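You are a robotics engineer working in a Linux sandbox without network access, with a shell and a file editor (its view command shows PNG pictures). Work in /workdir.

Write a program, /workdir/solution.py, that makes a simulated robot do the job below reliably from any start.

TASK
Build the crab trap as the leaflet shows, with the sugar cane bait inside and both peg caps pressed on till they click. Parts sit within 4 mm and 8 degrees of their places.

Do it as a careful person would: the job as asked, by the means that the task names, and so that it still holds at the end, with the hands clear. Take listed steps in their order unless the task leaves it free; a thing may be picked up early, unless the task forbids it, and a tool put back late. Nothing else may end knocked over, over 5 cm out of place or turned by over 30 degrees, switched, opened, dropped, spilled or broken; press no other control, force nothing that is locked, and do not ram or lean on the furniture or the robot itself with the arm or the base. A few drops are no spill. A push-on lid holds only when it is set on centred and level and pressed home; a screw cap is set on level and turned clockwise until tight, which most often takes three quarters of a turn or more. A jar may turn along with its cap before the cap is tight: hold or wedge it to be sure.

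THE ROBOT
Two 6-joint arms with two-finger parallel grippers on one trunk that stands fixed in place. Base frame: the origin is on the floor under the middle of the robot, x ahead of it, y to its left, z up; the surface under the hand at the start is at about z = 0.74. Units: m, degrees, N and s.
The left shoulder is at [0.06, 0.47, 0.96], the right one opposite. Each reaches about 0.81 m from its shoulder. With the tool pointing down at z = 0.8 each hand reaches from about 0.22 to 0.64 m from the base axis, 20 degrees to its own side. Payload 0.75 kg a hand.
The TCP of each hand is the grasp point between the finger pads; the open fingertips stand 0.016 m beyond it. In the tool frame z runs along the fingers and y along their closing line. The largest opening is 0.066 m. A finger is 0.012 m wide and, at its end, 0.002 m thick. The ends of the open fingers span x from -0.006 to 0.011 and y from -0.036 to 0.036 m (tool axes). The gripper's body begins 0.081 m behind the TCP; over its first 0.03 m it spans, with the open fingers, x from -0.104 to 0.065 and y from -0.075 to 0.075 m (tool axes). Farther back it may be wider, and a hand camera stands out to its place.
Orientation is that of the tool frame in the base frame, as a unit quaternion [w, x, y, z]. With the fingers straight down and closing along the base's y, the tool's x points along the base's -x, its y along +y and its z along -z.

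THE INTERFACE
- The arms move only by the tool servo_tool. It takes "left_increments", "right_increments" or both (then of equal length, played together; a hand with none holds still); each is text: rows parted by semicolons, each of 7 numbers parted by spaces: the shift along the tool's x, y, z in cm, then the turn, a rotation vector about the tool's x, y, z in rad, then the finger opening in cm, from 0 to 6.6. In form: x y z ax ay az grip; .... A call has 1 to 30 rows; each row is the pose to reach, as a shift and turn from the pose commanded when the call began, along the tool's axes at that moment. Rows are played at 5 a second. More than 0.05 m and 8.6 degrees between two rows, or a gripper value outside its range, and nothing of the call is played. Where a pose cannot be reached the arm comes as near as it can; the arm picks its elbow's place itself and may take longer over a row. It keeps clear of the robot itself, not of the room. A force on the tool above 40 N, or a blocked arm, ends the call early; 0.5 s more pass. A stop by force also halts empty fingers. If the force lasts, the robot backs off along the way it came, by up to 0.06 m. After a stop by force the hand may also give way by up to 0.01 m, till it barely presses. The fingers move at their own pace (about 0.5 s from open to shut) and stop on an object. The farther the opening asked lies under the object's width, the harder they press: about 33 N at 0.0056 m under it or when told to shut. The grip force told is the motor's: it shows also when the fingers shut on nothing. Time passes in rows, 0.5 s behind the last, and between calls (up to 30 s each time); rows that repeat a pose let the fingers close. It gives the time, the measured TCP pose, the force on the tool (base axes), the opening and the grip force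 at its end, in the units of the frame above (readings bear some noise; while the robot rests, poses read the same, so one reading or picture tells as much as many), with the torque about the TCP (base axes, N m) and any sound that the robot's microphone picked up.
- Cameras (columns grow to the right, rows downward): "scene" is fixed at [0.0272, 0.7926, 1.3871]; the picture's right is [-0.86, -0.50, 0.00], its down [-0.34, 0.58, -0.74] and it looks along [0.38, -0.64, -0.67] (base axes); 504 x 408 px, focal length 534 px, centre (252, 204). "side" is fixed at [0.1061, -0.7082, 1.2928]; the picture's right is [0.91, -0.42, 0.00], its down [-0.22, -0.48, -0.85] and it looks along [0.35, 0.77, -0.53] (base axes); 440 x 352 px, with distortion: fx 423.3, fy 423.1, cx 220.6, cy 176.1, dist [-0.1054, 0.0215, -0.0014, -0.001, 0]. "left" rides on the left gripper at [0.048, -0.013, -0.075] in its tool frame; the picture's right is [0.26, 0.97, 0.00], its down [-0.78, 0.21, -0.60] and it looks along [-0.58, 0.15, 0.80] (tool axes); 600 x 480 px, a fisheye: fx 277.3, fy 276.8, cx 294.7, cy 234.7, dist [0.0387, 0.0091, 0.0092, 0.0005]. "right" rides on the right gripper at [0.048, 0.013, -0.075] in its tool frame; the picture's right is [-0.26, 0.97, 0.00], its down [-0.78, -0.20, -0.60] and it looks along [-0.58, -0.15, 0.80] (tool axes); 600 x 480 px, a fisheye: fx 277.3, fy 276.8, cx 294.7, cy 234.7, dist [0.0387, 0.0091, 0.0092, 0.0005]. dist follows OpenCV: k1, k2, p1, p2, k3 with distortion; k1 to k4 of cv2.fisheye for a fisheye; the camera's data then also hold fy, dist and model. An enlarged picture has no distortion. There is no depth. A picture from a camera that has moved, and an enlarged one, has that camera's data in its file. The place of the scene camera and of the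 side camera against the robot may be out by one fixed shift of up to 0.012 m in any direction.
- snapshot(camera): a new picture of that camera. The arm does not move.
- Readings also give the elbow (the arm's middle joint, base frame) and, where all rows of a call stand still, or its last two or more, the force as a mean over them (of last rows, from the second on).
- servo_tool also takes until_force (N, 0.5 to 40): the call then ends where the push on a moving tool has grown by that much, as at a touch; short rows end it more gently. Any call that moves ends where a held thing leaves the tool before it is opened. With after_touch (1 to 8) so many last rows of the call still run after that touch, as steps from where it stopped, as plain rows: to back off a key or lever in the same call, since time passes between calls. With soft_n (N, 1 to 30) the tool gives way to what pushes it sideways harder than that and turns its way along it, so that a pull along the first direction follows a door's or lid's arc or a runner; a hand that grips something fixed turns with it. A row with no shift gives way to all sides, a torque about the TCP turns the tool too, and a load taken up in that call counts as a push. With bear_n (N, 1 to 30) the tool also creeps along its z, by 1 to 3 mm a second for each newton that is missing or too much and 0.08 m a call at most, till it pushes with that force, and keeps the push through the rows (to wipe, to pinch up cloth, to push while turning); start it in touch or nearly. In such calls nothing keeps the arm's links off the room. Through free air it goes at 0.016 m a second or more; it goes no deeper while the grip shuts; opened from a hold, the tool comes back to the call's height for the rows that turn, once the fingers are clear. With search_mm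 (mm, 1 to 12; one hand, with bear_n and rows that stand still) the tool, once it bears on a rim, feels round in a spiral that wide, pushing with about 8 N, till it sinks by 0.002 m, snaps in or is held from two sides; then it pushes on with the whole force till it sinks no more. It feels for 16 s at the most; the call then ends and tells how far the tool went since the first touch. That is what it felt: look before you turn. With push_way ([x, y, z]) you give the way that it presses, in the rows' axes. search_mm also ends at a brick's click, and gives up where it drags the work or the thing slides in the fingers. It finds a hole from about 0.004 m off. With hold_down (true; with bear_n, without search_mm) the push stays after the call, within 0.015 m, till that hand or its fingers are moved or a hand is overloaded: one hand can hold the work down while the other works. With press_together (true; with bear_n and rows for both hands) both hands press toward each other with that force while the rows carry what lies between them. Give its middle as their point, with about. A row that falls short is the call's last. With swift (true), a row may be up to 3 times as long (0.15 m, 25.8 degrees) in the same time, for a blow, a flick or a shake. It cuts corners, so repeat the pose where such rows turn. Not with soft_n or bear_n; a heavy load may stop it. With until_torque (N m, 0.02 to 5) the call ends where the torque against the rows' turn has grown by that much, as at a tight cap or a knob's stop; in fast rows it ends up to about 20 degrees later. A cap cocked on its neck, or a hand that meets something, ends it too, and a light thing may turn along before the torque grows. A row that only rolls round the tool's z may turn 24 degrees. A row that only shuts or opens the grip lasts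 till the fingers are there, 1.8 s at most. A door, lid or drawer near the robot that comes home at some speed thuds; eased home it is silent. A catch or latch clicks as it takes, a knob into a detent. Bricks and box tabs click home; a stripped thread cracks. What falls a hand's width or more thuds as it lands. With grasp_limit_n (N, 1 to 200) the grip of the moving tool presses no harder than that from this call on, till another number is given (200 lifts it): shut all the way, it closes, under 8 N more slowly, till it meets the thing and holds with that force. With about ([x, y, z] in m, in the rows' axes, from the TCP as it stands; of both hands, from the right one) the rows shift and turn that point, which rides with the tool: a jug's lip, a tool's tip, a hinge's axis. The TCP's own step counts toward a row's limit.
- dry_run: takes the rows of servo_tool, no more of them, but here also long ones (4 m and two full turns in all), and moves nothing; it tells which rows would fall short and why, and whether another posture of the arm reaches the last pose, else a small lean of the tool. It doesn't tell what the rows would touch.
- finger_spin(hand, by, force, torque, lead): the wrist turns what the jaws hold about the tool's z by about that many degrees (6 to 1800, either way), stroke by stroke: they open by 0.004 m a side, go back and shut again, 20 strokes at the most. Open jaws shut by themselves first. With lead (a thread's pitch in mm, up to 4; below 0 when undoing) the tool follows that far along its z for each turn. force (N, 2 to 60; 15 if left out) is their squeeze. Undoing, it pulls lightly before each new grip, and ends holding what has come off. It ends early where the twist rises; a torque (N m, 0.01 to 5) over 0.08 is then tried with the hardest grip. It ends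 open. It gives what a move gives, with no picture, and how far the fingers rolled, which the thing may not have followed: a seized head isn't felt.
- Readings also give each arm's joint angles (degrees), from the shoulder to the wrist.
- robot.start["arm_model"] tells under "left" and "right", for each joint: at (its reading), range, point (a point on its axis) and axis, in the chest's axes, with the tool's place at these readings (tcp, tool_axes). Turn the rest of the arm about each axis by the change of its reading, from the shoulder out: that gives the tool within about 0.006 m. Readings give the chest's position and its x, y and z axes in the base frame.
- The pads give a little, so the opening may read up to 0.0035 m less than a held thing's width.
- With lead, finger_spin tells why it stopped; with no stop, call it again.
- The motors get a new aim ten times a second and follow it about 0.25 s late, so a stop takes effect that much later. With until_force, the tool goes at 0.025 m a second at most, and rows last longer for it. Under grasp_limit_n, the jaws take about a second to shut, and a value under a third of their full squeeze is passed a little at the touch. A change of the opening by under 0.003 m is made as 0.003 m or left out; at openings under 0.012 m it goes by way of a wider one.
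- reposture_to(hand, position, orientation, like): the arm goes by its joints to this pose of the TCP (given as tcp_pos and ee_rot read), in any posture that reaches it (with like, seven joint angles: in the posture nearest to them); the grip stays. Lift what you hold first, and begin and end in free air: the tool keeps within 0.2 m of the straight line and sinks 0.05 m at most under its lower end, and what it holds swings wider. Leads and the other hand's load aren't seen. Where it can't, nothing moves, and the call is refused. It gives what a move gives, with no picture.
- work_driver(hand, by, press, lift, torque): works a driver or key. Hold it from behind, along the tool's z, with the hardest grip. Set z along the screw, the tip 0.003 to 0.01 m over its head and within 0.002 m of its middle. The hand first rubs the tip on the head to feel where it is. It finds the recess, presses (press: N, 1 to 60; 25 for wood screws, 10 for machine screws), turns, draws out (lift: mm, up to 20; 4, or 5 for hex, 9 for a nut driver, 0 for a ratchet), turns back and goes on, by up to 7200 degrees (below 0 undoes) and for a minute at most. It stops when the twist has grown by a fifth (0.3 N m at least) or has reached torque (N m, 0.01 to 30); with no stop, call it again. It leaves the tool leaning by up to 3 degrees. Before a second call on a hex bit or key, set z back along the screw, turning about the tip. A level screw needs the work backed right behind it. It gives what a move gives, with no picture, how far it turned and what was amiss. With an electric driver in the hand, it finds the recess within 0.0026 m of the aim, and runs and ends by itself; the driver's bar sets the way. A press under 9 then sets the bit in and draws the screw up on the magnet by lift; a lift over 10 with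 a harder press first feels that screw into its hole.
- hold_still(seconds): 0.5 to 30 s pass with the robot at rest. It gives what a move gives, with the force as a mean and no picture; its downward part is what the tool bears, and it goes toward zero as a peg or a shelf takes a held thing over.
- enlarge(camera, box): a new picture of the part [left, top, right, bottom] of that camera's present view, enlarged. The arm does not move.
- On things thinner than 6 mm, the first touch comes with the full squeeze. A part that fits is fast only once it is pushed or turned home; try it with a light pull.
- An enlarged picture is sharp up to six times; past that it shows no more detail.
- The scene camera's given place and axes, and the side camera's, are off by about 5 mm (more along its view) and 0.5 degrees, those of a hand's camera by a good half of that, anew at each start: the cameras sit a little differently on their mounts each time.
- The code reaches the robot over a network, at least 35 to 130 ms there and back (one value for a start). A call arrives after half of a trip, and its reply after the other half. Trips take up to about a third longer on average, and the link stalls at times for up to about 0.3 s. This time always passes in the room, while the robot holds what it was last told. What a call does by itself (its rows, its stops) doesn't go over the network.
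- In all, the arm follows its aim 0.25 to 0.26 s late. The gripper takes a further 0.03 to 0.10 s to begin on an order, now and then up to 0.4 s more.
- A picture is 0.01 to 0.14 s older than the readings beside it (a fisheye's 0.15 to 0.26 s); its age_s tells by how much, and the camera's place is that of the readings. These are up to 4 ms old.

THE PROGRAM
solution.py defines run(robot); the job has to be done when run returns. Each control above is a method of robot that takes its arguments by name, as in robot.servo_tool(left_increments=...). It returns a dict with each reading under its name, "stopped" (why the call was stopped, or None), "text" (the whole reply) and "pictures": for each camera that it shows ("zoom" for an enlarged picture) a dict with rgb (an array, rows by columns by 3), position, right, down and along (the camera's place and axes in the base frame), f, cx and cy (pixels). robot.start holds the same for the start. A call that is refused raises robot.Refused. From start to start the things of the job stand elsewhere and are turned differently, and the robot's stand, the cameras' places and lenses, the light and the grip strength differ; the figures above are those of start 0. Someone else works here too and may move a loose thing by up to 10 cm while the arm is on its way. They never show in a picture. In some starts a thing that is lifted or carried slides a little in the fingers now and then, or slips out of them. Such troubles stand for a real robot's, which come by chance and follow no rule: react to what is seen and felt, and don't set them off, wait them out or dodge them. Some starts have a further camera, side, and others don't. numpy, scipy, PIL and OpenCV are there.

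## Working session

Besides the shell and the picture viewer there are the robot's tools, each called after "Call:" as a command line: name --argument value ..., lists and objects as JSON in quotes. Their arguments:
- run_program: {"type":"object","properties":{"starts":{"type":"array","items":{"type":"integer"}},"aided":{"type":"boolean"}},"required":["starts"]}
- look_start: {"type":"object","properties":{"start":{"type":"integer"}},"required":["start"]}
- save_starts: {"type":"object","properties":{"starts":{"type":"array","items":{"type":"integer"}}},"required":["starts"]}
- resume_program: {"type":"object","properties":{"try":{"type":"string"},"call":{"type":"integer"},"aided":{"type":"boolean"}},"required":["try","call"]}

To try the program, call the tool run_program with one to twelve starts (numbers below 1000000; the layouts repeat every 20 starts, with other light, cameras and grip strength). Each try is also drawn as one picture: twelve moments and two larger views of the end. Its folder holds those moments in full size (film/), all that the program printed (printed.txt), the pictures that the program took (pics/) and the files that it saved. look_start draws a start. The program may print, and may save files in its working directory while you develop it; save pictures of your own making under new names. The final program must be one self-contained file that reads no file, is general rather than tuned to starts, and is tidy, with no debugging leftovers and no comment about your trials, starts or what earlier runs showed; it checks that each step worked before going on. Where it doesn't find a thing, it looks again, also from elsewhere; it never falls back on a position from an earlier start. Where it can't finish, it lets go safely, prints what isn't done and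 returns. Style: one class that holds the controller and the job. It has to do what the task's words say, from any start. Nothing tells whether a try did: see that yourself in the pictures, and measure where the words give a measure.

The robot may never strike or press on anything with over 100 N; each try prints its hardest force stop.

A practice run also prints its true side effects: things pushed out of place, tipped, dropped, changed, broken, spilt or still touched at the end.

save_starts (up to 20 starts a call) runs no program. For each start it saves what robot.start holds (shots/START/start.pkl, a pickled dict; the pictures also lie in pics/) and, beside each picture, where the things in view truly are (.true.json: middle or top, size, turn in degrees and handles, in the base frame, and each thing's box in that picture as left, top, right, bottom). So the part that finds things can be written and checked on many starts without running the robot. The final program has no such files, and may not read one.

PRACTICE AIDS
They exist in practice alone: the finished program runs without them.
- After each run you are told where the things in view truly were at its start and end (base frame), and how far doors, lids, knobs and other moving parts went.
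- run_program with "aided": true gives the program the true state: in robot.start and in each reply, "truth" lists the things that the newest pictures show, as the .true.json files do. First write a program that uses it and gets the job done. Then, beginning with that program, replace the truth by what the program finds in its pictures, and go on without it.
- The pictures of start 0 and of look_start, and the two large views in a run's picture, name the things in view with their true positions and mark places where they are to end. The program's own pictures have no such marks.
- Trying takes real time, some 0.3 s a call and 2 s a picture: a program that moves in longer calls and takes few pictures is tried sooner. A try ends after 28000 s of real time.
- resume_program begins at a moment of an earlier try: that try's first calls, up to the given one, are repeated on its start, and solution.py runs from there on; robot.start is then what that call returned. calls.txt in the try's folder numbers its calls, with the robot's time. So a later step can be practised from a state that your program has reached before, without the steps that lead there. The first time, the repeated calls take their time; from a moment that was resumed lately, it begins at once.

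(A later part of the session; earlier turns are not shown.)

```bash
cd /workdir && cat src/f_plan.py
```

```text
    # ---- Planning ----

    @staticmethod
    def grips(thing):
        """Ways to hold a thing: poses of the tool in its axes, to take it and once it is lifted.

        A lying part is taken with the camera facing its top.
        """
        kind = thing.kind
        spins = range(0, 360, 90 if kind == "frame" else 15 if kind in ROUND else 180)
        tilts = range(-45, 46, 15 if kind in ROUND else 5)
        x, y, z, spin, tilt, lean = np.array([
            (*place, *angles) for place in GRIPS[kind][1]
            for angles in itertools.product(spins, tilts, LEANS.get(kind, (0,)))], float).T
        base, finger = turn("z", spin) @ DOWN, turn("y", tilt) @ shift(*-PAD)
        base[:, :3, 3] = np.c_[x, y, z]
        cost = ((tilt + 5) / 18) ** 2 + (lean / 5) ** 2
        if lies(thing.pose):
            cost[tilt > 0] = np.inf
        elif kind == "board":
            cost += ((tilt - x * np.cos(np.radians(spin)) - 58) / 35) ** 2
        elif kind != "frame":
            cost += (x / 20) ** 2 + 0.5 * (z != z[0])
        return SimpleNamespace(taking=base @ turn("x", lean) @ finger, holding=base @ finger,
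                               tilt=tilt, cost=cost, width=GRIPS[kind][0], spins=ALIKE[kind])

    @staticmethod
    def lying_grips(thing, by_ends):
        """Ways to hold a lying part from above, which serve only to lay it down elsewhere."""
        spin, tilt = np.mgrid[90 * by_ends:360:180, -30:31:10].reshape(2, -1)
        poses = (inverse(thing.shape.lying) @ shift(z=thing.shape.size[0] / 2 + 1) @ turn("z", spin)
                 @ DOWN @ turn("y", tilt) @ shift(*-PAD))
        return SimpleNamespace(taking=poses, holding=poses, tilt=tilt, cost=(tilt / 18) ** 2,
                               width=thing.shape.size[1 + by_ends], spins=(0,))

    @staticmethod
    def strain(arm, poses, *lifts):
        """A cost for working at these poses and as much above them; infinite out of reach."""
        poses = np.array([shift(z=lift) @ poses for lift in lifts])
        q = joint_angles(arm.hand, poses)
        cost = (np.maximum(45 - q[..., 2], 0) / 14) ** 2 + (q[..., 5] / 150) ** 2
        for setback in arm.setbacks:
            cost += 3 * np.exp(-(((poses - setback) / (0.7, 0.7, 0.7, 60)) ** 2).sum((-1, -2)))
        return np.where(reachable(q) & within_limits(q - arm.offsets, 5), cost, np.inf).max(0)

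    @staticmethod
    def crowding(gaps, least=1.0):
        """A cost for working with so little room."""
        return np.where(gaps > least, 3 * np.exp(-np.maximum(gaps, 0) / 6), np.inf)

    def taking_costs(self, thing, grips, without=()):
        """For each arm, the cost of taking a thing by each grip where it now stands."""
        tools = self.where(thing) @ grips.taking
        balls, obstacles = hand_balls(grips.width + APPROACH), self.obstacles(thing, *without)
        costs = np.array([self.strain(arm, tools, 0, 28) + grips.cost for arm in self.arms])
        for arm, own in zip(self.arms, costs):
            some = np.isfinite(own)
            gaps = [self.room(arm, shift(z=lift) @ tools[some], balls, obstacles) for lift in (0, 25)]
            gaps.append(clearance(tools[some], balls, self.solids([thing])) + 3)
            own[some] += self.crowding(np.min(gaps, axis=0))
        return costs

    def ways(self, thing, grips, seats, built, without=()):
        """Every way to take a loose part and to hold it at one of the seats, the cheapest first.

        A part that lies or is hard to take may first be stood somewhere better.
        """
        kind, found = thing.kind, []
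        direct = self.taking_costs(thing, grips, without)
        relay = kind in SMALL + ("lever",) and thing.relays < 6
        if relay and lies(thing.pose):
            direct[:], detour = np.inf, 9
        else:
            detour = 8 + direct.min() / 4 if relay else np.inf
        for arm, own in zip(self.arms, direct):
            costs = np.minimum(own, grips.cost + detour)
            order = np.argsort(costs)[:np.isfinite(costs).sum()]
            if len(grips.spins) > 2:
                order = order[np.unique(grips.tilt[order], return_index=True)[1]]
            for index, seat, spin in itertools.product(order[:120], seats, turn("z", grips.spins)):
                found.append(SimpleNamespace(
                    arm=arm, thing=thing, grip=grips.taking[index], hold=grips.holding[index],
                    width=grips.width, seat=seat @ spin, cost=costs[index],
                    relay=costs[index] < own[index]))
        if found:
            tools = np.array([way.seat @ way.hold for way in found])
            room = self.crowding(clearance(tools, hand_balls(grips.width + 8), built))
            for way, tool, extra in zip(found, tools, room):
                way.tool = tool
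                way.cost += extra + 0.7 * (kind == "board" and tool[0, 0] < 0)
        return sorted((way for way in found if np.isfinite(way.cost)), key=lambda way: way.cost)

    def fitting_costs(self, ways, lead, frames):
        """The whole cost of each way with the frame at each of these poses."""
        costs = np.full((len(frames), len(ways)), np.inf)
        for arm in self.arms:
            own = [i for i, way in enumerate(ways) if way.arm is arm]
            if own:
                tools = frames[:, None] @ np.array([ways[i].tool for i in own])
                costs[:, own] = self.strain(arm, tools, 0, lead) + [ways[i].cost for i in own]
        return costs

    def loose(self, kind):
        return [thing for thing in self.all(kind) if not thing.fitted]

    def free_seats(self, kind):
        taken = [thing.seat[:3, 3] for thing in self.all(kind) if thing.fitted]
        return [seat for seat in SEATS[kind]
                if all(length(seat[:3, 3] - place) > 5 for place in taken)]

    def built(self):
        """The trap as obstacles in the frame's axes."""
        frame, *parts = self.trap()
        return [(shift(), frame.shape.bounds)] + [(part.pose, part.shape.bounds) for part in parts]

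    def best_way(self, kind):
        """The best way to fit a part with the frame where it is, or None."""
        frame, lead, best = self.all("frame")[0], GATES[kind][0].rim + 12, []
        for thing in self.loose(kind):
            ways = self.ways(thing, self.grips(thing), self.free_seats(kind), self.built())
            costs = self.fitting_costs(ways, lead, frame.pose[None])[0]
            obstacles = self.obstacles(thing, *self.trap())
            for arm in self.arms:
                some = [i for i, way in enumerate(ways) if way.arm is arm and np.isfinite(costs[i])]
                if some:
                    tools = frame.pose @ np.array([ways[i].tool for i in some])
                    balls = hand_balls(ways[0].width + 8)
                    gaps = [self.room(arm, shift(z=lift) @ tools, balls, obstacles)
                            for lift in (0, lead / 2, lead + 10)]
                    costs[some] += self.crowding(np.min(gaps, axis=0), 4.0)
            if ways:
                best.append(ways[costs.argmin()])
                vars(best[-1]).update(cost=costs.min(), base=frame, gates=GATES[kind])
        return self.cheapest(best)

    @staticmethod
    def cheapest(ways):
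        return min((way for way in ways if np.isfinite(way.cost)),
                   key=lambda way: way.cost, default=None)

    def free_spots(self, thing, stance, route):
        """Poses on the bench where a part has room, off the frame's route, and their costs."""
        x, y, spin = np.array(list(itertools.product(
            range(*BENCH[:2], 15), range(BENCH[2] + OVERHANG + 35, BENCH[3], 15), SPOT_SPINS))).T
        spots = turn("z", spin)
        spots[:, :3, 3] = apply(level(self.all("tray")[0].pose, TABLE), np.c_[x, y, 0 * x])
        long, wide = abs(stance[:2, :3]) @ thing.shape.size / 2
        foot = np.linspace((-1, 0, 0), (1, 0, 0), 9) * (long - wide)
        gaps = self.bench_gaps(other for other in self.things if other is not thing)
        room = self.on_map(gaps, apply(spots, foot)).min(1) - wide
        if route is not None:
            room = np.minimum(room, self.frame_gap(route, spots[:, :3, 3]).min(0) - 25)
        costs = 6 * np.exp(-room / 20) + length(spots[:, :2, 3] - thing.pose[:2, 3]) / 150
        return spots[room > 12] @ stance, costs[room > 12]

    def way_to_spot(self, thing, grips, stance, route, wanted):
        """The best way to put a part on a free spot, or None.

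        Where wanted names arms and a grip, the spot suits taking the part again by these.
        """
        spots, costs = self.free_spots(thing, stance, route)
        obstacles, found = self.obstacles(thing), []

        def handling(arm, grip, opening):
            tools = spots @ grip
            cost = self.strain(arm, tools, 0, 45)
            some = np.isfinite(cost + costs)
            cost[some] += self.crowding(self.room(arm, tools[some], hand_balls(opening), obstacles))
            return cost

        if wanted:
            later = np.min([handling(arm, wanted[1], 50) for arm in wanted[0]], axis=0)
            if thing.kind in ROUND and not lies(stance):
                later = np.repeat(later.reshape(-1, len(SPOT_SPINS)).min(1), len(SPOT_SPINS))
            costs += np.minimum(later, 25)
        for arm, own in zip(self.arms, self.taking_costs(thing, grips)):
            for index in np.argsort(own)[:min(8, np.isfinite(own).sum(), len(spots))]:
                totals = own[index] + costs + handling(arm, grips.holding[index], grips.width + 16)
                found.append(SimpleNamespace(
                    arm=arm, thing=thing, grip=grips.taking[index], hold=grips.holding[index],
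                    width=grips.width, seat=spots[totals.argmin()], cost=totals.min(),
                    base=None, gates=[OPEN_GATE]))
        return self.cheapest(found)

    def way_aside(self, thing, route=None, wanted=None):
        """The best way to stand a part on a free spot, else to lay it where it can be stood up."""
        way = self.way_to_spot(thing, self.grips(thing), shift(), route, wanted)
        slanted = shift(*GRIPS[thing.kind][1][0]) @ DOWN @ turn("y", -45) @ shift(*-PAD)
        for by_ends in range(1 + (thing.kind in ROUND)):
            if way is None and lies(thing.pose):
                way = self.way_to_spot(thing, self.lying_grips(thing, by_ends),
                                       thing.shape.lying, route, (self.arms, slanted))
        return way
```

```bash
cd /workdir && cat src/g_frame.py
```

```text
    # ---- Sliding the frame within reach ----

    def bench_gaps(self, things):
        """A map of how far each place is from these things and from the bench's limits."""
        free = (self.heights(things) == 0).astype(np.uint8)
        return cv2.distanceTransform(free, cv2.DIST_L2, 5) * MAP_CELL

    def outlook(self, steps, frames):
        """For each step, what it would cost with the frame at each of these poses."""
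        built, used, filled, costs = self.built(), self.trap(), [], []
        for kind in steps:
            seat = next(seat for seat in self.free_seats(kind)
                        if not any(seat is other for other in filled))
            ways = sorted((way for thing in self.loose(kind) if thing not in used
                           for way in self.ways(thing, self.grips(thing), [seat], built, used)),
                          key=lambda way: way.cost)
            if ways:
                used.append(ways[0].thing)
                ways = [way for arm in self.arms
                        for way in self.varied(way for way in ways if way.arm is arm)]
                table = self.fitting_costs(ways, GATES[kind][0].rim + 28, frames)
                tools = frames @ np.array([way.tool for way in ways])[table.argmin(1)]
                gaps = clearance(tools, BODY_BALLS, self.surroundings()) - ROBOT_GUARD
                costs.append(table.min(1) + np.minimum(self.crowding(gaps, 10.0), 8))
            else:
                costs.append(np.zeros(len(frames)))
            filled.append(seat)
            built.append((seat, self.shapes[kind].bounds))
        return np.array(costs)

    @staticmethod
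    def varied(ways):
        """The cheapest of each group of ways that bring the wrist to about the same place."""
        groups = {}
        for way in ways:
            wrist = np.round(apply(way.tool, (0, 0, -WRIST_TO_TCP)) / 25)
            groups.setdefault((*wrist, round(heading(way.tool) / 60)), way)
        return list(groups.values())[:90]

    @staticmethod
    def frame_gap(poses, points):
        """How far points are from the frame's foot at each of these poses."""
        return length(np.maximum(abs(apply(inverse(poses), points)[..., :2]) - (125, 60), 0))

    def in_the_way(self, poses, thing, margin):
        """Whether the frame at each of these poses comes that near to a small part."""
        middle = apply(thing.pose, thing.shape.middle)
        radius = abs(thing.pose[:2, :3] * thing.shape.size).max() / 2
        return self.frame_gap(poses, middle) < radius + margin

    def frame_moves(self):
        """A grid of poses round the frame's, the room at each, and the best routes there."""
        frame = self.all("frame")[0]
        steps = np.arange(-18, 19) * 12.0
        x, y, spin = np.meshgrid(steps, steps, np.arange(45) * 8.0, indexing="ij")
        poses = turn("z", heading(frame.pose) + spin.ravel())
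        poses[:, :3, 3] = frame.pose[:3, 3] + np.c_[x.ravel(), y.ravel(), np.zeros(x.size)]
        index, start = np.arange(x.size).reshape(x.shape), np.ravel_multi_index((18, 18, 0), x.shape)
        loose = [thing for thing in self.things if thing is not frame and not thing.fitted]
        gaps = self.bench_gaps(thing for thing in loose if thing.kind not in SMALL)
        rim = np.unique(box_edges((-125, 125, -60, 60, 0, 0), 12.0)[0], axis=0)
        room = np.concatenate([self.on_map(gaps, apply(some, rim)).min(1)
                               for some in np.array_split(poses, 30)])
        free = room >= min(9, room[start])
        toll = 1 + 6 * np.exp(-room / 12) + 10 * sum(
            self.in_the_way(poses, thing, 20) for thing in loose if thing.kind in SMALL)
        links = []
        for step in itertools.product((-1, 0, 1), repeat=3):
            first, second = index.ravel(), np.roll(index, step, (0, 1, 2)).ravel()
            usable = free[first] & free[second]
            usable &= length(poses[first, :3, 3] - poses[second, :3, 3]) < 20
            links.append(np.c_[first, second, (toll[first] + toll[second]) / 2 * length(step)][usable])
        first, second, weight = np.vstack(links).T
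        graph = csr_matrix((weight, (first.astype(int), second.astype(int))), (x.size,) * 2)
        effort, before = dijkstra(graph, indices=start, return_predecessors=True)
        goals = np.isfinite(effort) & (room > 14) & (np.indices(x.shape).sum(0).ravel() % 3 == 0)
        return poses, np.union1d(np.flatnonzero(goals), [start]), effort, before

    def frame_route(self, steps):
        """The route to the place for the frame that best suits the steps that are left."""
        frame = self.all("frame")[0]
        poses, goals, effort, before = self.frame_moves()
        costs = self.outlook(steps, poses[goals])
        total = np.minimum(costs[0], 60) + np.minimum(costs[1:], 22).sum(0)
        total += 0.12 * effort[goals] + 3 * (effort[goals] > 0)
        for goal in goals[np.argsort(total)[:40]]:
            route = [goal]
            while before[route[0]] >= 0:
                route.insert(0, before[route[0]])
            frame.pose = poses[goal]
            way = self.best_way(steps[0])
            frame.pose = poses[route[0]]
            if way and (len(route) == 1 or self.best_drag(poses[route])):
                return poses[route]
        raise Trouble("there is no place for the frame within reach")

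    def best_drag(self, route):
        """The arm and grip that take the frame farthest along a route, and how many poses far."""
        frame = self.all("frame")[0]
        grips, obstacles, best = self.grips(frame), self.obstacles(*self.trap()), (np.inf, None)
        for arm, costs in zip(self.arms, self.taking_costs(frame, grips)):
            for index in np.argsort(costs)[:min(60, np.isfinite(costs).sum())]:
                tools = route @ grips.taking[index]
                along = self.strain(arm, tools, 0, 28)
                along += self.crowding(self.room(arm, tools, hand_balls(42), obstacles), 8.0)
                spin = joint_angles(arm.hand, tools)[:, 5]
                usable = np.isfinite(along) & (abs(np.diff(spin, prepend=spin[0])) < 90)
                count = np.argmin(np.r_[usable, False])
                if count > 1:
                    cost = (costs[index] + 0.3 * along[:count].max() + 8 * (count < len(route))
                            - 2 * count + 5 * self.leverage(route[:count], grips.taking[index]))
                    if cost < best[0]:
                        best = (cost, (arm, grips.taking[index], count))
        return best[1]

    @staticmethod
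    def leverage(route, grip):
        """How hard the bench's friction twists a grip along a route, as an arm in 100 mm."""
        steps = inverse(route[:-1]) @ route[1:]
        x, y, spin = steps[:, 0, 3], steps[:, 1, 3], 75 * steps[:, 1, 0]
        twist = (75 * spin - grip[0, 3] * y + grip[1, 3] * x) / (length(np.c_[x, y, spin]) + 1e-9)
        return abs(twist).mean() / 100

    def drag(self, arm, grip, route):
        """Takes the frame by a post and slides it along a route, with a look at every stretch.

        It lets go early where the post twists in the fingers, and gives the poses that are left.
        """
        frame = self.all("frame")[0]
        self.close_on(arm, frame, grip, GRIPS["frame"][0])
        first = hold = inverse(frame.pose) @ self.where(arm.tool)
        lag = 4.0
        try:
            while len(route) > 1:
                tools = np.r_[frame.pose[None], route[1:3]] @ hold
                route, goal = route[len(tools) - 1:], tools[-1, :3, 3].copy()
                ahead = unit(goal - tools[-2, :3, 3])
                tools[-1, :3, 3] += lag * ahead
                self.follow(arm, self.paced(arm, self.angles(arm, tools), 7.0), rest=1)
                lag = np.clip(lag + 0.7 * ahead @ (goal - self.where(arm.tool)[:3, 3]), 0, 14)
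                self.attach(frame, None, level(self.where(arm.tool) @ inverse(hold), TABLE),
                            (2, 2, 0.05, 0.02, 0.02, 4), self.where(arm.tool)[:3, 3])
                seen = self.look(arm, frame)[0]
                hold = inverse(frame.pose) @ self.where(arm.tool)
                hold[2, 3] = first[2, 3]
                self.note("dragged", arm, route[0], hold, first)
                if seen is False or self.astray(frame.pose, route[0]) > 28:
                    break
                if abs(heading(hold @ inverse(first))) > 9:
                    break
        finally:
            self.relax(arm)
            self.let_go(arm)
            self.doubt(frame, (2, 2, 0, 0, 0, 2))
            self.withdraw(arm, 50)
        self.confirm(arm, frame)
        return len(route)

    @staticmethod
    def astray(pose, goal):
        """How far the frame's farthest corner is from where it should be."""
        foot = corners((-125, 125, -60, 60, 0, 0))
        return length(apply(pose, foot) - apply(goal, foot)).max()

    def slide_frame(self, steps):
        """Slides the frame to where the next step, and as many as may be, can be done."""
        frame, route = self.all("frame")[0], None
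        for _ in range(12):
            if route is None or len(route) == 1 or self.astray(frame.pose, route[0]) > 20:
                route = self.frame_route(steps)
                self.note("route", len(route), route[-1][:2, 3], heading(route[-1]))
                if len(route) == 1:
                    return
            route[0] = frame.pose
            for thing in self.things:
                small = thing.kind in SMALL and not thing.fitted
                if small and self.in_the_way(route[1:], thing, 12).any():
                    self.set_aside(thing, route=route)
            choice = self.best_drag(route)
            if choice is None:
                route = None
                continue
            arm, grip, count = choice
            route = route[count - self.drag(arm, grip, route[:count]):]
            if len(route) == 1 and self.astray(frame.pose, route[0]) < 14 and self.best_way(steps[0]):
                return
        raise Trouble("the frame does not come within reach")
```

```bash
cd /workdir && cat src/h_hand.py src/y_run.py
```

```text
    # ---- Handling ----

    def confirm(self, arm, thing, afresh=False):
        """Looks, and makes sure that a thing stands about as it was thought to."""
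        before, view = thing.pose, self.view(arm)
        if not self.study(view, [thing], [thing] * afresh)[0]:
            raise Trouble(f"the {thing.kind} is not where it was", thing)
        if lies(thing.pose) and thing.kind in ROUND and self.shows_hole(view, thing):
            thing.pose = thing.pose @ thing.shape.reversed
        change = difference(thing.pose, before)
        if length(change[:3]) > 22 or length(change[3:]) > 0.3:
            raise Trouble(f"the {thing.kind} stands otherwise than it seemed")

    def close_on(self, arm, thing, grip, width, gently=False):
        """Brings the open fingers round a thing and shuts them on it."""
        arm.span, pose = width, self.where(thing) @ grip
        self.make_way(arm)
        self.travel(arm, shift(z=self.headroom(arm, pose, 55)) @ pose, width + APPROACH)
        self.doubt(thing, (2, 2, 0, 0, 0, 1))
        self.confirm(arm, thing, afresh=thing.kind not in PLATES)
        self.glide(arm, self.where(thing) @ grip, 10)
        self.confirm(arm, thing)
        self.settle(arm, self.where(thing) @ grip)
        self.grip(arm, 0, 4, grasp_limit_n=8 if gently else 200)
        if not -3.5 < arm.width - width < (9 if gently else 3.5):
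            raise self.setback(arm, f"the fingers did not shut on the {thing.kind}", thing)

    @staticmethod
    def holds(arm):
        return arm.held is not None and arm.width > arm.span - 4

    def headroom(self, arm, pose, wanted):
        """How far, up to the wanted height, the tool can rise straight from a pose."""
        lifts = np.linspace(wanted, min(wanted, 10), 10)
        q = joint_angles(arm.hand, np.array([shift(z=lift) @ pose for lift in lifts]))
        return lifts[np.argmax(np.r_[q[:-1, 2] > 22, True])]

    def withdraw(self, arm, height):
        """Lifts the tool straight up."""
        pose = self.where(arm.tool)
        self.glide(arm, shift(z=self.headroom(arm, pose, height)) @ pose, 10, rest=2)

    def take(self, way):
        """Picks a part up. The pads centre it and square it up; the rest stays as it was seen.

        A hand that leans grips gently until the part is free, so as not to wedge it.
        """
        arm, thing, leans = way.arm, way.thing, not np.allclose(way.grip, way.hold)
        self.close_on(arm, thing, way.grip, way.width, gently=leans)
        found = inverse(way.grip) @ inverse(self.where(thing)) @ self.where(arm.tool)
        twist = difference(inverse(shift(*-PAD) @ found @ shift(*PAD)), shift())
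        self.note("took", twist)
        pose = twisted(shift(*PAD), twist * (1, 0, 1, 0, 1, 0)) @ shift(*-PAD) @ inverse(way.hold)
        arm.held, thing.home = thing, thing.pose
        self.attach(thing, arm.tool, pose, (0.7, 0.15, 0.7, 0.4, 0.5, 0.3), PAD)
        self.withdraw(arm, 36)
        if leans:
            self.grip(arm, 0, grasp_limit_n=200)

    def relax(self, arm):
        """Takes the load off the tool."""
        arm.slide = np.zeros(6)
        self.follow(arm, [arm.q + arm.offsets])

    def let_go(self, arm):
        self.grip(arm, arm.span + 12)
        arm.held = None

    # ---- Fitting ----

    def target(self, way, gate):
        """The axes of a way's base, shifted by as much as the gate's host is off its own seat."""
        point, pose = way.seat[:3, 3] + (gate.x, 0, gate.rim), self.where(way.base)
        for host in self.all(gate.host):
            pose = pose @ shift(*apply(host.pose @ inverse(host.seat), point) - point)
        return pose

    def offset(self, way, gate):
        """How far the part's point that meets a gate is from its seat, in the base's axes."""
        point = way.seat[:3, 3] + (gate.x, 0, 0)
        placed = inverse(self.target(way, gate)) @ self.where(way.thing)
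        return apply(placed @ inverse(way.seat), point) - point

    def aim(self, way, gate, height):
        """The tool's pose that holds the part on its way in, at this height above its seat."""
        detour = DETOURS.get(way.thing.kind) if way.base in self.all("frame") else None
        aside = np.interp(height, *detour) if detour else 0.0
        return self.target(way, gate) @ shift(aside, 0, height) @ way.seat @ inverse(way.thing.pose)

    def swayed(self, way, gate, height, sway):
        """That pose with the part swung aside at the gate, by the wrist alone."""
        tool = self.aim(way, gate, height)
        base = self.target(way, gate) @ shift(*way.seat[:3, 3] + (0, 0, height))
        wrist = apply(tool, (0, 0, -WRIST_TO_TCP))
        lever, sway = apply(base, (gate.x, 0, 0)) - wrist, base[:3, :2] @ sway
        axis = unit(apply(base, (gate.pivot, 0, 0)) - wrist if gate.pivot else np.cross(lever, sway))
        angle = sway @ sway / (np.cross(axis, lever) @ sway + 1e-9)
        return twisted(shift(*wrist), np.r_[0, 0, 0, axis * angle]) @ shift(*-wrist) @ tool

    def rub(self, way, gate):
        """Lowers the part through a gate, lightly and from side to side, until the hand sinks."""
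        height = min(self.offset(way, gate)[2], gate.rim + 3)
        for sway in gate.sways:
            now = self.offset(way, gate)[2]
            if now < gate.rim - 5:
                return
            height = max(height - 1.3, now - 3.5)
            self.follow(way.arm, [self.angles(way.arm, self.swayed(way, gate, height, sway))])
            self.note("rub", way, gate, height - gate.rim, sway)

    def call_helper(self, way):
        """Brings the idle hand's camera to where it sees the held part's gates from the side."""
        arm, helper = way.arm, self.other(way.arm)
        point = np.mean([way.seat[:3, 3] + (gate.x, 0, gate.rim) for gate in way.gates], axis=0)
        point = apply(self.where(way.base), point)
        x, y, _ = point - SHOULDERS[helper.hand]
        limbs = (self.limbs(arm, arm.q + arm.offsets)
                 + self.limbs(arm, self.angles(arm, self.aim(way, way.gates[-1], 0))))
        for _, pose in self.vantage([helper], point, 280, 45, np.degrees(np.arctan2(y, x)), limbs):
            with contextlib.suppress(Trouble):
                self.travel(helper, pose, 66)
                way.eyes = [helper, arm]

    def observe(self, way, *sought):
        """Looks with each camera that is on a way; a thing is seen if one of them sees it."""
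        found = zip(*[self.look(arm, *sought) for arm in way.eyes])
        return [True if True in seen else seen[-1] for seen in found]

    def watch(self, way, touched):
        """Looks at the held part and at what it goes into, which a touch may have shifted."""
        arm, thing, share = way.arm, way.thing, 1.0 if touched else 0.2
        hosts = [host for gate in way.gates for host in self.all(gate.host)]
        frames = [frame for frame in self.all("frame") if frame is way.base]
        if not self.holds(arm):
            raise Trouble(f"the {thing.kind} slipped out of the fingers")
        self.doubt(thing, share * np.array((0.3, 0.05, 0.3, 0.1, 2, 0.1)), pivot=PAD)
        for frame in frames:
            self.doubt(frame, share * np.array((1, 1, 0, 0, 0, 0.5)))
        for host in hosts:
            self.doubt(host, share * np.full(6, 0.3))
        held, *others = self.observe(way, thing, *frames, *hosts)
        if held is False:
            self.doubt(thing, (8, 0.3, 8, 1, 15, 1), pivot=PAD)
            held, *others = self.observe(way, thing, *frames, *hosts)
        self.note("off", way)
        if frames and others[0] is False and way.tries < 2:
            raise Trouble("the frame is not where it was", way.base)

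    def passed(self, way, gate):
        x, y, z = self.offset(way, gate)
        return gate is OPEN_GATE or z < gate.rim - 3 and max(abs(x), abs(y)) < 5

    def lower(self, way, gate, height, pace):
        """Lowers the part along its way in."""
        heights = np.linspace(self.offset(way, gate)[2], height, 12)[1:]
        poses = np.array([self.where(way.arm.tool)] + [self.aim(way, gate, h) for h in heights])
        self.follow(way.arm, self.paced(way.arm, self.angles(way.arm, poses), pace))

    def thread(self, way):
        """Leads the held part through its gates, with a look before and after each."""
        arm, gates, felt, way.eyes = way.arm, way.gates, None, [way.arm]
        above = self.aim(way, gates[0], gates[0].rim)
        self.travel(arm, shift(z=self.headroom(arm, above, 22)) @ above)
        if way.base in self.all("frame") and (way.tries or way.thing.kind in WATCHED):
            self.call_helper(way)
        for _ in range(5 + 4 * len(gates)):
            self.watch(way, felt is not None)
            gate = next((gate for gate in gates if not self.passed(way, gate)), None)
            if gate is None:
                return
            aside, gap = length(self.offset(way, gate)[:2]), self.offset(way, gate)[2] - gate.rim
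            ready = gap < 14 and aside < (12 if gap > 2 else 3)
            felt = gate if ready and felt is not gate else None
            if felt and gap > 2:
                self.lower(way, gate, gate.rim + 4, 2)
                self.settle(arm, self.aim(way, gate, gate.rim + 4), 0.8, tries=3)
            if felt:
                self.rub(way, gate)
                continue
            if gap < 6:
                self.withdraw(arm, 7 - gap)
            if aside > 15:
                self.travel(arm, self.aim(way, gate, gate.rim + 12))
            else:
                self.lower(way, gate, gate.rim + 9, 4)
        raise self.setback(arm, f"the {way.thing.kind} does not go in")

    def sink(self, way):
        """Lowers a threaded part until it is seated or goes no farther."""
        gate, before = way.gates[-1], np.inf
        while 0.8 < (now := self.offset(way, gate)[2]) < before - 1:
            self.lower(way, gate, now - 30 if now > 36 else -1.5, 5)
            before = now

    def press(self, way):
        """Presses a cap ever harder, toward the inside of the frame's foot; tells if it clicked."""
        arm = way.arm
        q, point = arm.q + arm.offsets, self.where(way.thing)[:3, 3]
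        push = unit(apply(way.base.pose, way.seat[:3, 3] * (0.9, 0.8, 0)) - point)
        bend = np.degrees(push @ jacobian(arm.hand, q, point)[:3] / 1000 / JOINT_STIFFNESS)
        arm.slide = np.clip(10 * bend, -1, 1)
        for force in range(6, 43, 6):
            stopped = self.send(arm, [self.commanded(arm, q + force * bend)] * 2)
            self.note("press", way, force, force * bend, arm.q + arm.offsets - q)
            if self.clicked() or stopped:
                break
        self.send(arm, [self.commanded(arm, q)] * 2)
        return self.clicked()

    def clicked(self):
        """Whether a cap has been heard to click, and not to pop off again."""
        return max(self.heard.rfind("snap"), self.heard.rfind("click")) > self.heard.rfind("pop")

    @staticmethod
    def snaps(way):
        return way.thing.kind == "cap" and way.base is not None

    def seat(self, way):
        """Brings the held part home, and makes sure that it is there."""
        gate, self.heard = way.gates[-1], ""
        self.thread(way)
        for attempt in range(3):
            if attempt:
                self.rub(way, SimpleNamespace(**{**vars(gate), "rim": self.offset(way, gate)[2] - 1}))
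            self.sink(way)
            if self.snaps(way) and self.press(way):
                return
            self.watch(way, True)
            if not self.snaps(way) and all(self.offset(way, gate)[2] < 3.5 for gate in way.gates):
                return
        raise self.setback(way.arm, f"the {way.thing.kind} does not go home")

    def release(self, way):
        """Lets a seated part go and lifts the hand clear. A cap is not eased off before that."""
        arm, thing = way.arm, way.thing
        pose = self.where(way.base) @ way.seat
        pose[:2, 3] = self.where(thing)[:2, 3]
        if not self.snaps(way):
            self.relax(arm)
        self.let_go(arm)
        if way.base in self.all("frame"):
            thing.fitted, thing.seat = True, way.seat
            self.attach(thing, way.base, way.seat, (0.7, 0.7, 0.3, 0.3, 0.3, 0.5))
            self.doubt(way.base, (1, 1, 0, 0, 0, 0.5))
        else:
            self.attach(thing, None, pose, (3, 3, 0.05, 0.02, 0.02, 3))
        self.withdraw(arm, 60)

    def carry(self, way):
        """Takes a part and seats it. Where that fails it tries anew, while the grip is good."""
        arm, thing = way.arm, way.thing
        self.take(way)
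        for way.tries in range(3):
            try:
                self.seat(way)
                return self.release(way)
            except Trouble as trouble:
                self.note("trouble", trouble)
                if not self.holds(arm):
                    raise
                self.lift_out(way)
                if way.tries == 2 or length(difference(thing.pose @ way.hold, shift())[3:]) > 0.25:
                    raise
                if trouble.lost:
                    self.seek(trouble.lost)
                self.make_way(arm)

    def lift_out(self, way):
        """Draws the held part back through its gates, if it has come that far."""
        x, y, z = self.offset(way, way.gates[0])
        if np.hypot(x, y) < 40:
            self.withdraw(way.arm, max(10, way.gates[0].rim + 15 - z))

    def set_aside(self, thing, **aims):
        """Puts a part on a free spot of the bench."""
        way = self.way_aside(thing, **aims)
        thing.relays += 1
        if way is None:
            raise Trouble(f"there is no free spot for the {thing.kind}")
        self.note("aside", thing.kind, way.arm.hand, way.seat[:2, 3], way.cost)
        self.carry(way)
        self.confirm(way.arm, thing, afresh=True)

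    def put_back(self, arm):
        """Returns the part in a hand to where it was taken from."""
        thing = arm.held
        gate = HOME_GATES.get(thing.kind, OPEN_GATE)
        base = None if gate is OPEN_GATE else self.all("rack" if thing.kind in PLATES else "tray")[0]
        way = SimpleNamespace(arm=arm, thing=thing, base=base, gates=[gate], tries=0,
                              seat=inverse(self.where(base)) @ thing.home)
        self.make_way(arm)
        try:
            self.seat(way)
        except Trouble:
            if not self.holds(arm) or length(self.offset(way, gate)) > gate.rim + 12:
                raise
        self.release(way)

    # ---- The job ----

    def prepare(self, steps):
        """Gives a way to fit the next part, once the frame and the part stand right for it."""
        way = self.best_way(steps[0])
        if way is None or way.cost > 20 or len(steps) == len(STEPS) - 1 and not self.slid:
            self.slid = True
            self.slide_frame(steps)
            way = self.best_way(steps[0])
        while way and way.relay:
            self.set_aside(way.thing, wanted=([way.arm], way.grip))
            way = self.best_way(steps[0])
        if way is None:
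            raise Trouble(f"the {steps[0]} is out of reach")
        return way

    def fit_part(self, way):
        """Fits a part, and checks that it has stayed in its seat."""
        thing = way.thing
        self.note("way", way)
        self.carry(way)
        seen = self.observe(way, way.base, thing)[1]
        self.note("placed", way, seen)
        if not (seen and self.in_seat(thing)):
            seen = self.inspect(thing) or seen
        if seen is False or not self.in_seat(thing) or self.snaps(way) and not self.clicked():
            thing.fitted = False
            self.attach(thing, None, self.where(thing), (2, 2, 2, 2, 2, 2))
            raise Trouble(f"the {thing.kind} has not stayed in its seat", None if seen else thing)

    @staticmethod
    def in_seat(part):
        """Whether a fitted part is thought to be at its place, with no end of it raised."""
        middle = part.shape.middle
        points = middle + np.outer((0, -0.5, 0.5), part.shape.size * (1, 0, 0))
        errors = apply(part.pose, points) - apply(part.seat, points)
        return length(errors[0]) < 4 and errors[:, 2].max() < 5

    def inspect(self, part):
        """Looks at a fitted part from several sides, until it shows in its seat; tells if seen."""
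        seen = False
        for tilt, spin in ((35, 45), (35, -45), (10, 0)):
            for view in self.lookout(apply(self.where(part), part.shape.middle), 260, tilt, spin):
                self.doubt(part, (0.7, 0.7, 0.7, 0.5, 0.5, 0.5))
                seen = self.study(view, [part.parent, part])[1] or seen
            if seen and self.in_seat(part):
                break
        return seen

    def free_hands(self):
        """Puts back what the hands hold and lifts them clear; gives a part that has fallen."""
        fallen = None
        for arm in self.arms:
            if self.holds(arm):
                self.put_back(arm)
                continue
            if arm.held:
                fallen, arm.held = arm.held, None
                self.attach(fallen, None, level(self.where(fallen), TABLE), (9, 9, 0.05, 0.02, 0.02, 9))
            if self.where(arm.tool)[2, 3] < TABLE + 200:
                self.grip(arm, max(arm.opening, arm.width + 12))
                self.withdraw(arm, 45)
        return fallen

    def steps_left(self):
        fitted = [thing.kind for thing in self.things if thing.fitted]
        return [kind for i, kind in enumerate(STEPS) if STEPS[:i].count(kind) >= fitted.count(kind)]

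    def do_step(self):
        """Does the next step, trying anew after each trouble."""
        steps, lost = self.steps_left(), None
        for attempt in range(8):
            try:
                if attempt:
                    lost = self.free_hands() or lost
                if lost:
                    self.seek(lost)
                lost = None
                if steps == self.steps_left():
                    self.fit_part(self.prepare(steps))
                return
            except Trouble as trouble:
                self.note("trouble", trouble)
                lost = trouble.lost or lost
                if attempt == 7:
                    raise

    def check_trap(self):
        """Looks at the finished trap from two sides; gives the parts that have left their seats."""
        frame, *parts = self.trap()
        for part in parts:
            self.doubt(part, (0.5, 0.5, 0.5, 0.3, 0.3, 0.3))
        for spin in (50, -50):
            for view in self.lookout(apply(frame.pose, (0, 0, 100)), 330, 40, spin):
                self.study(view, [frame, *parts])
        self.note("final", parts)
        return [part.kind for part in parts if not self.in_seat(part)]

    def build(self):
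        """Does the whole job, or as much of it as can be done."""
        try:
            for arm in self.arms:
                self.calibrate_mount(self.view(arm, self.robot.start["pictures"][arm.hand]))
            self.survey()
            while self.steps_left():
                self.do_step()
            amiss = self.check_trap()
            print(f"Not in place: {', '.join(amiss)}." if amiss else "The crab trap is built.")
        except (Trouble, self.robot.Refused) as trouble:
            print(f"Stopped, because {trouble}. Not fitted: {', '.join(self.steps_left())}.")
            with contextlib.suppress(Trouble, self.robot.Refused):
                self.free_hands()
        with contextlib.suppress(Trouble, self.robot.Refused):
            self.make_way(None)

def run(robot):
    CrabTrapBuilder(robot).build()
```

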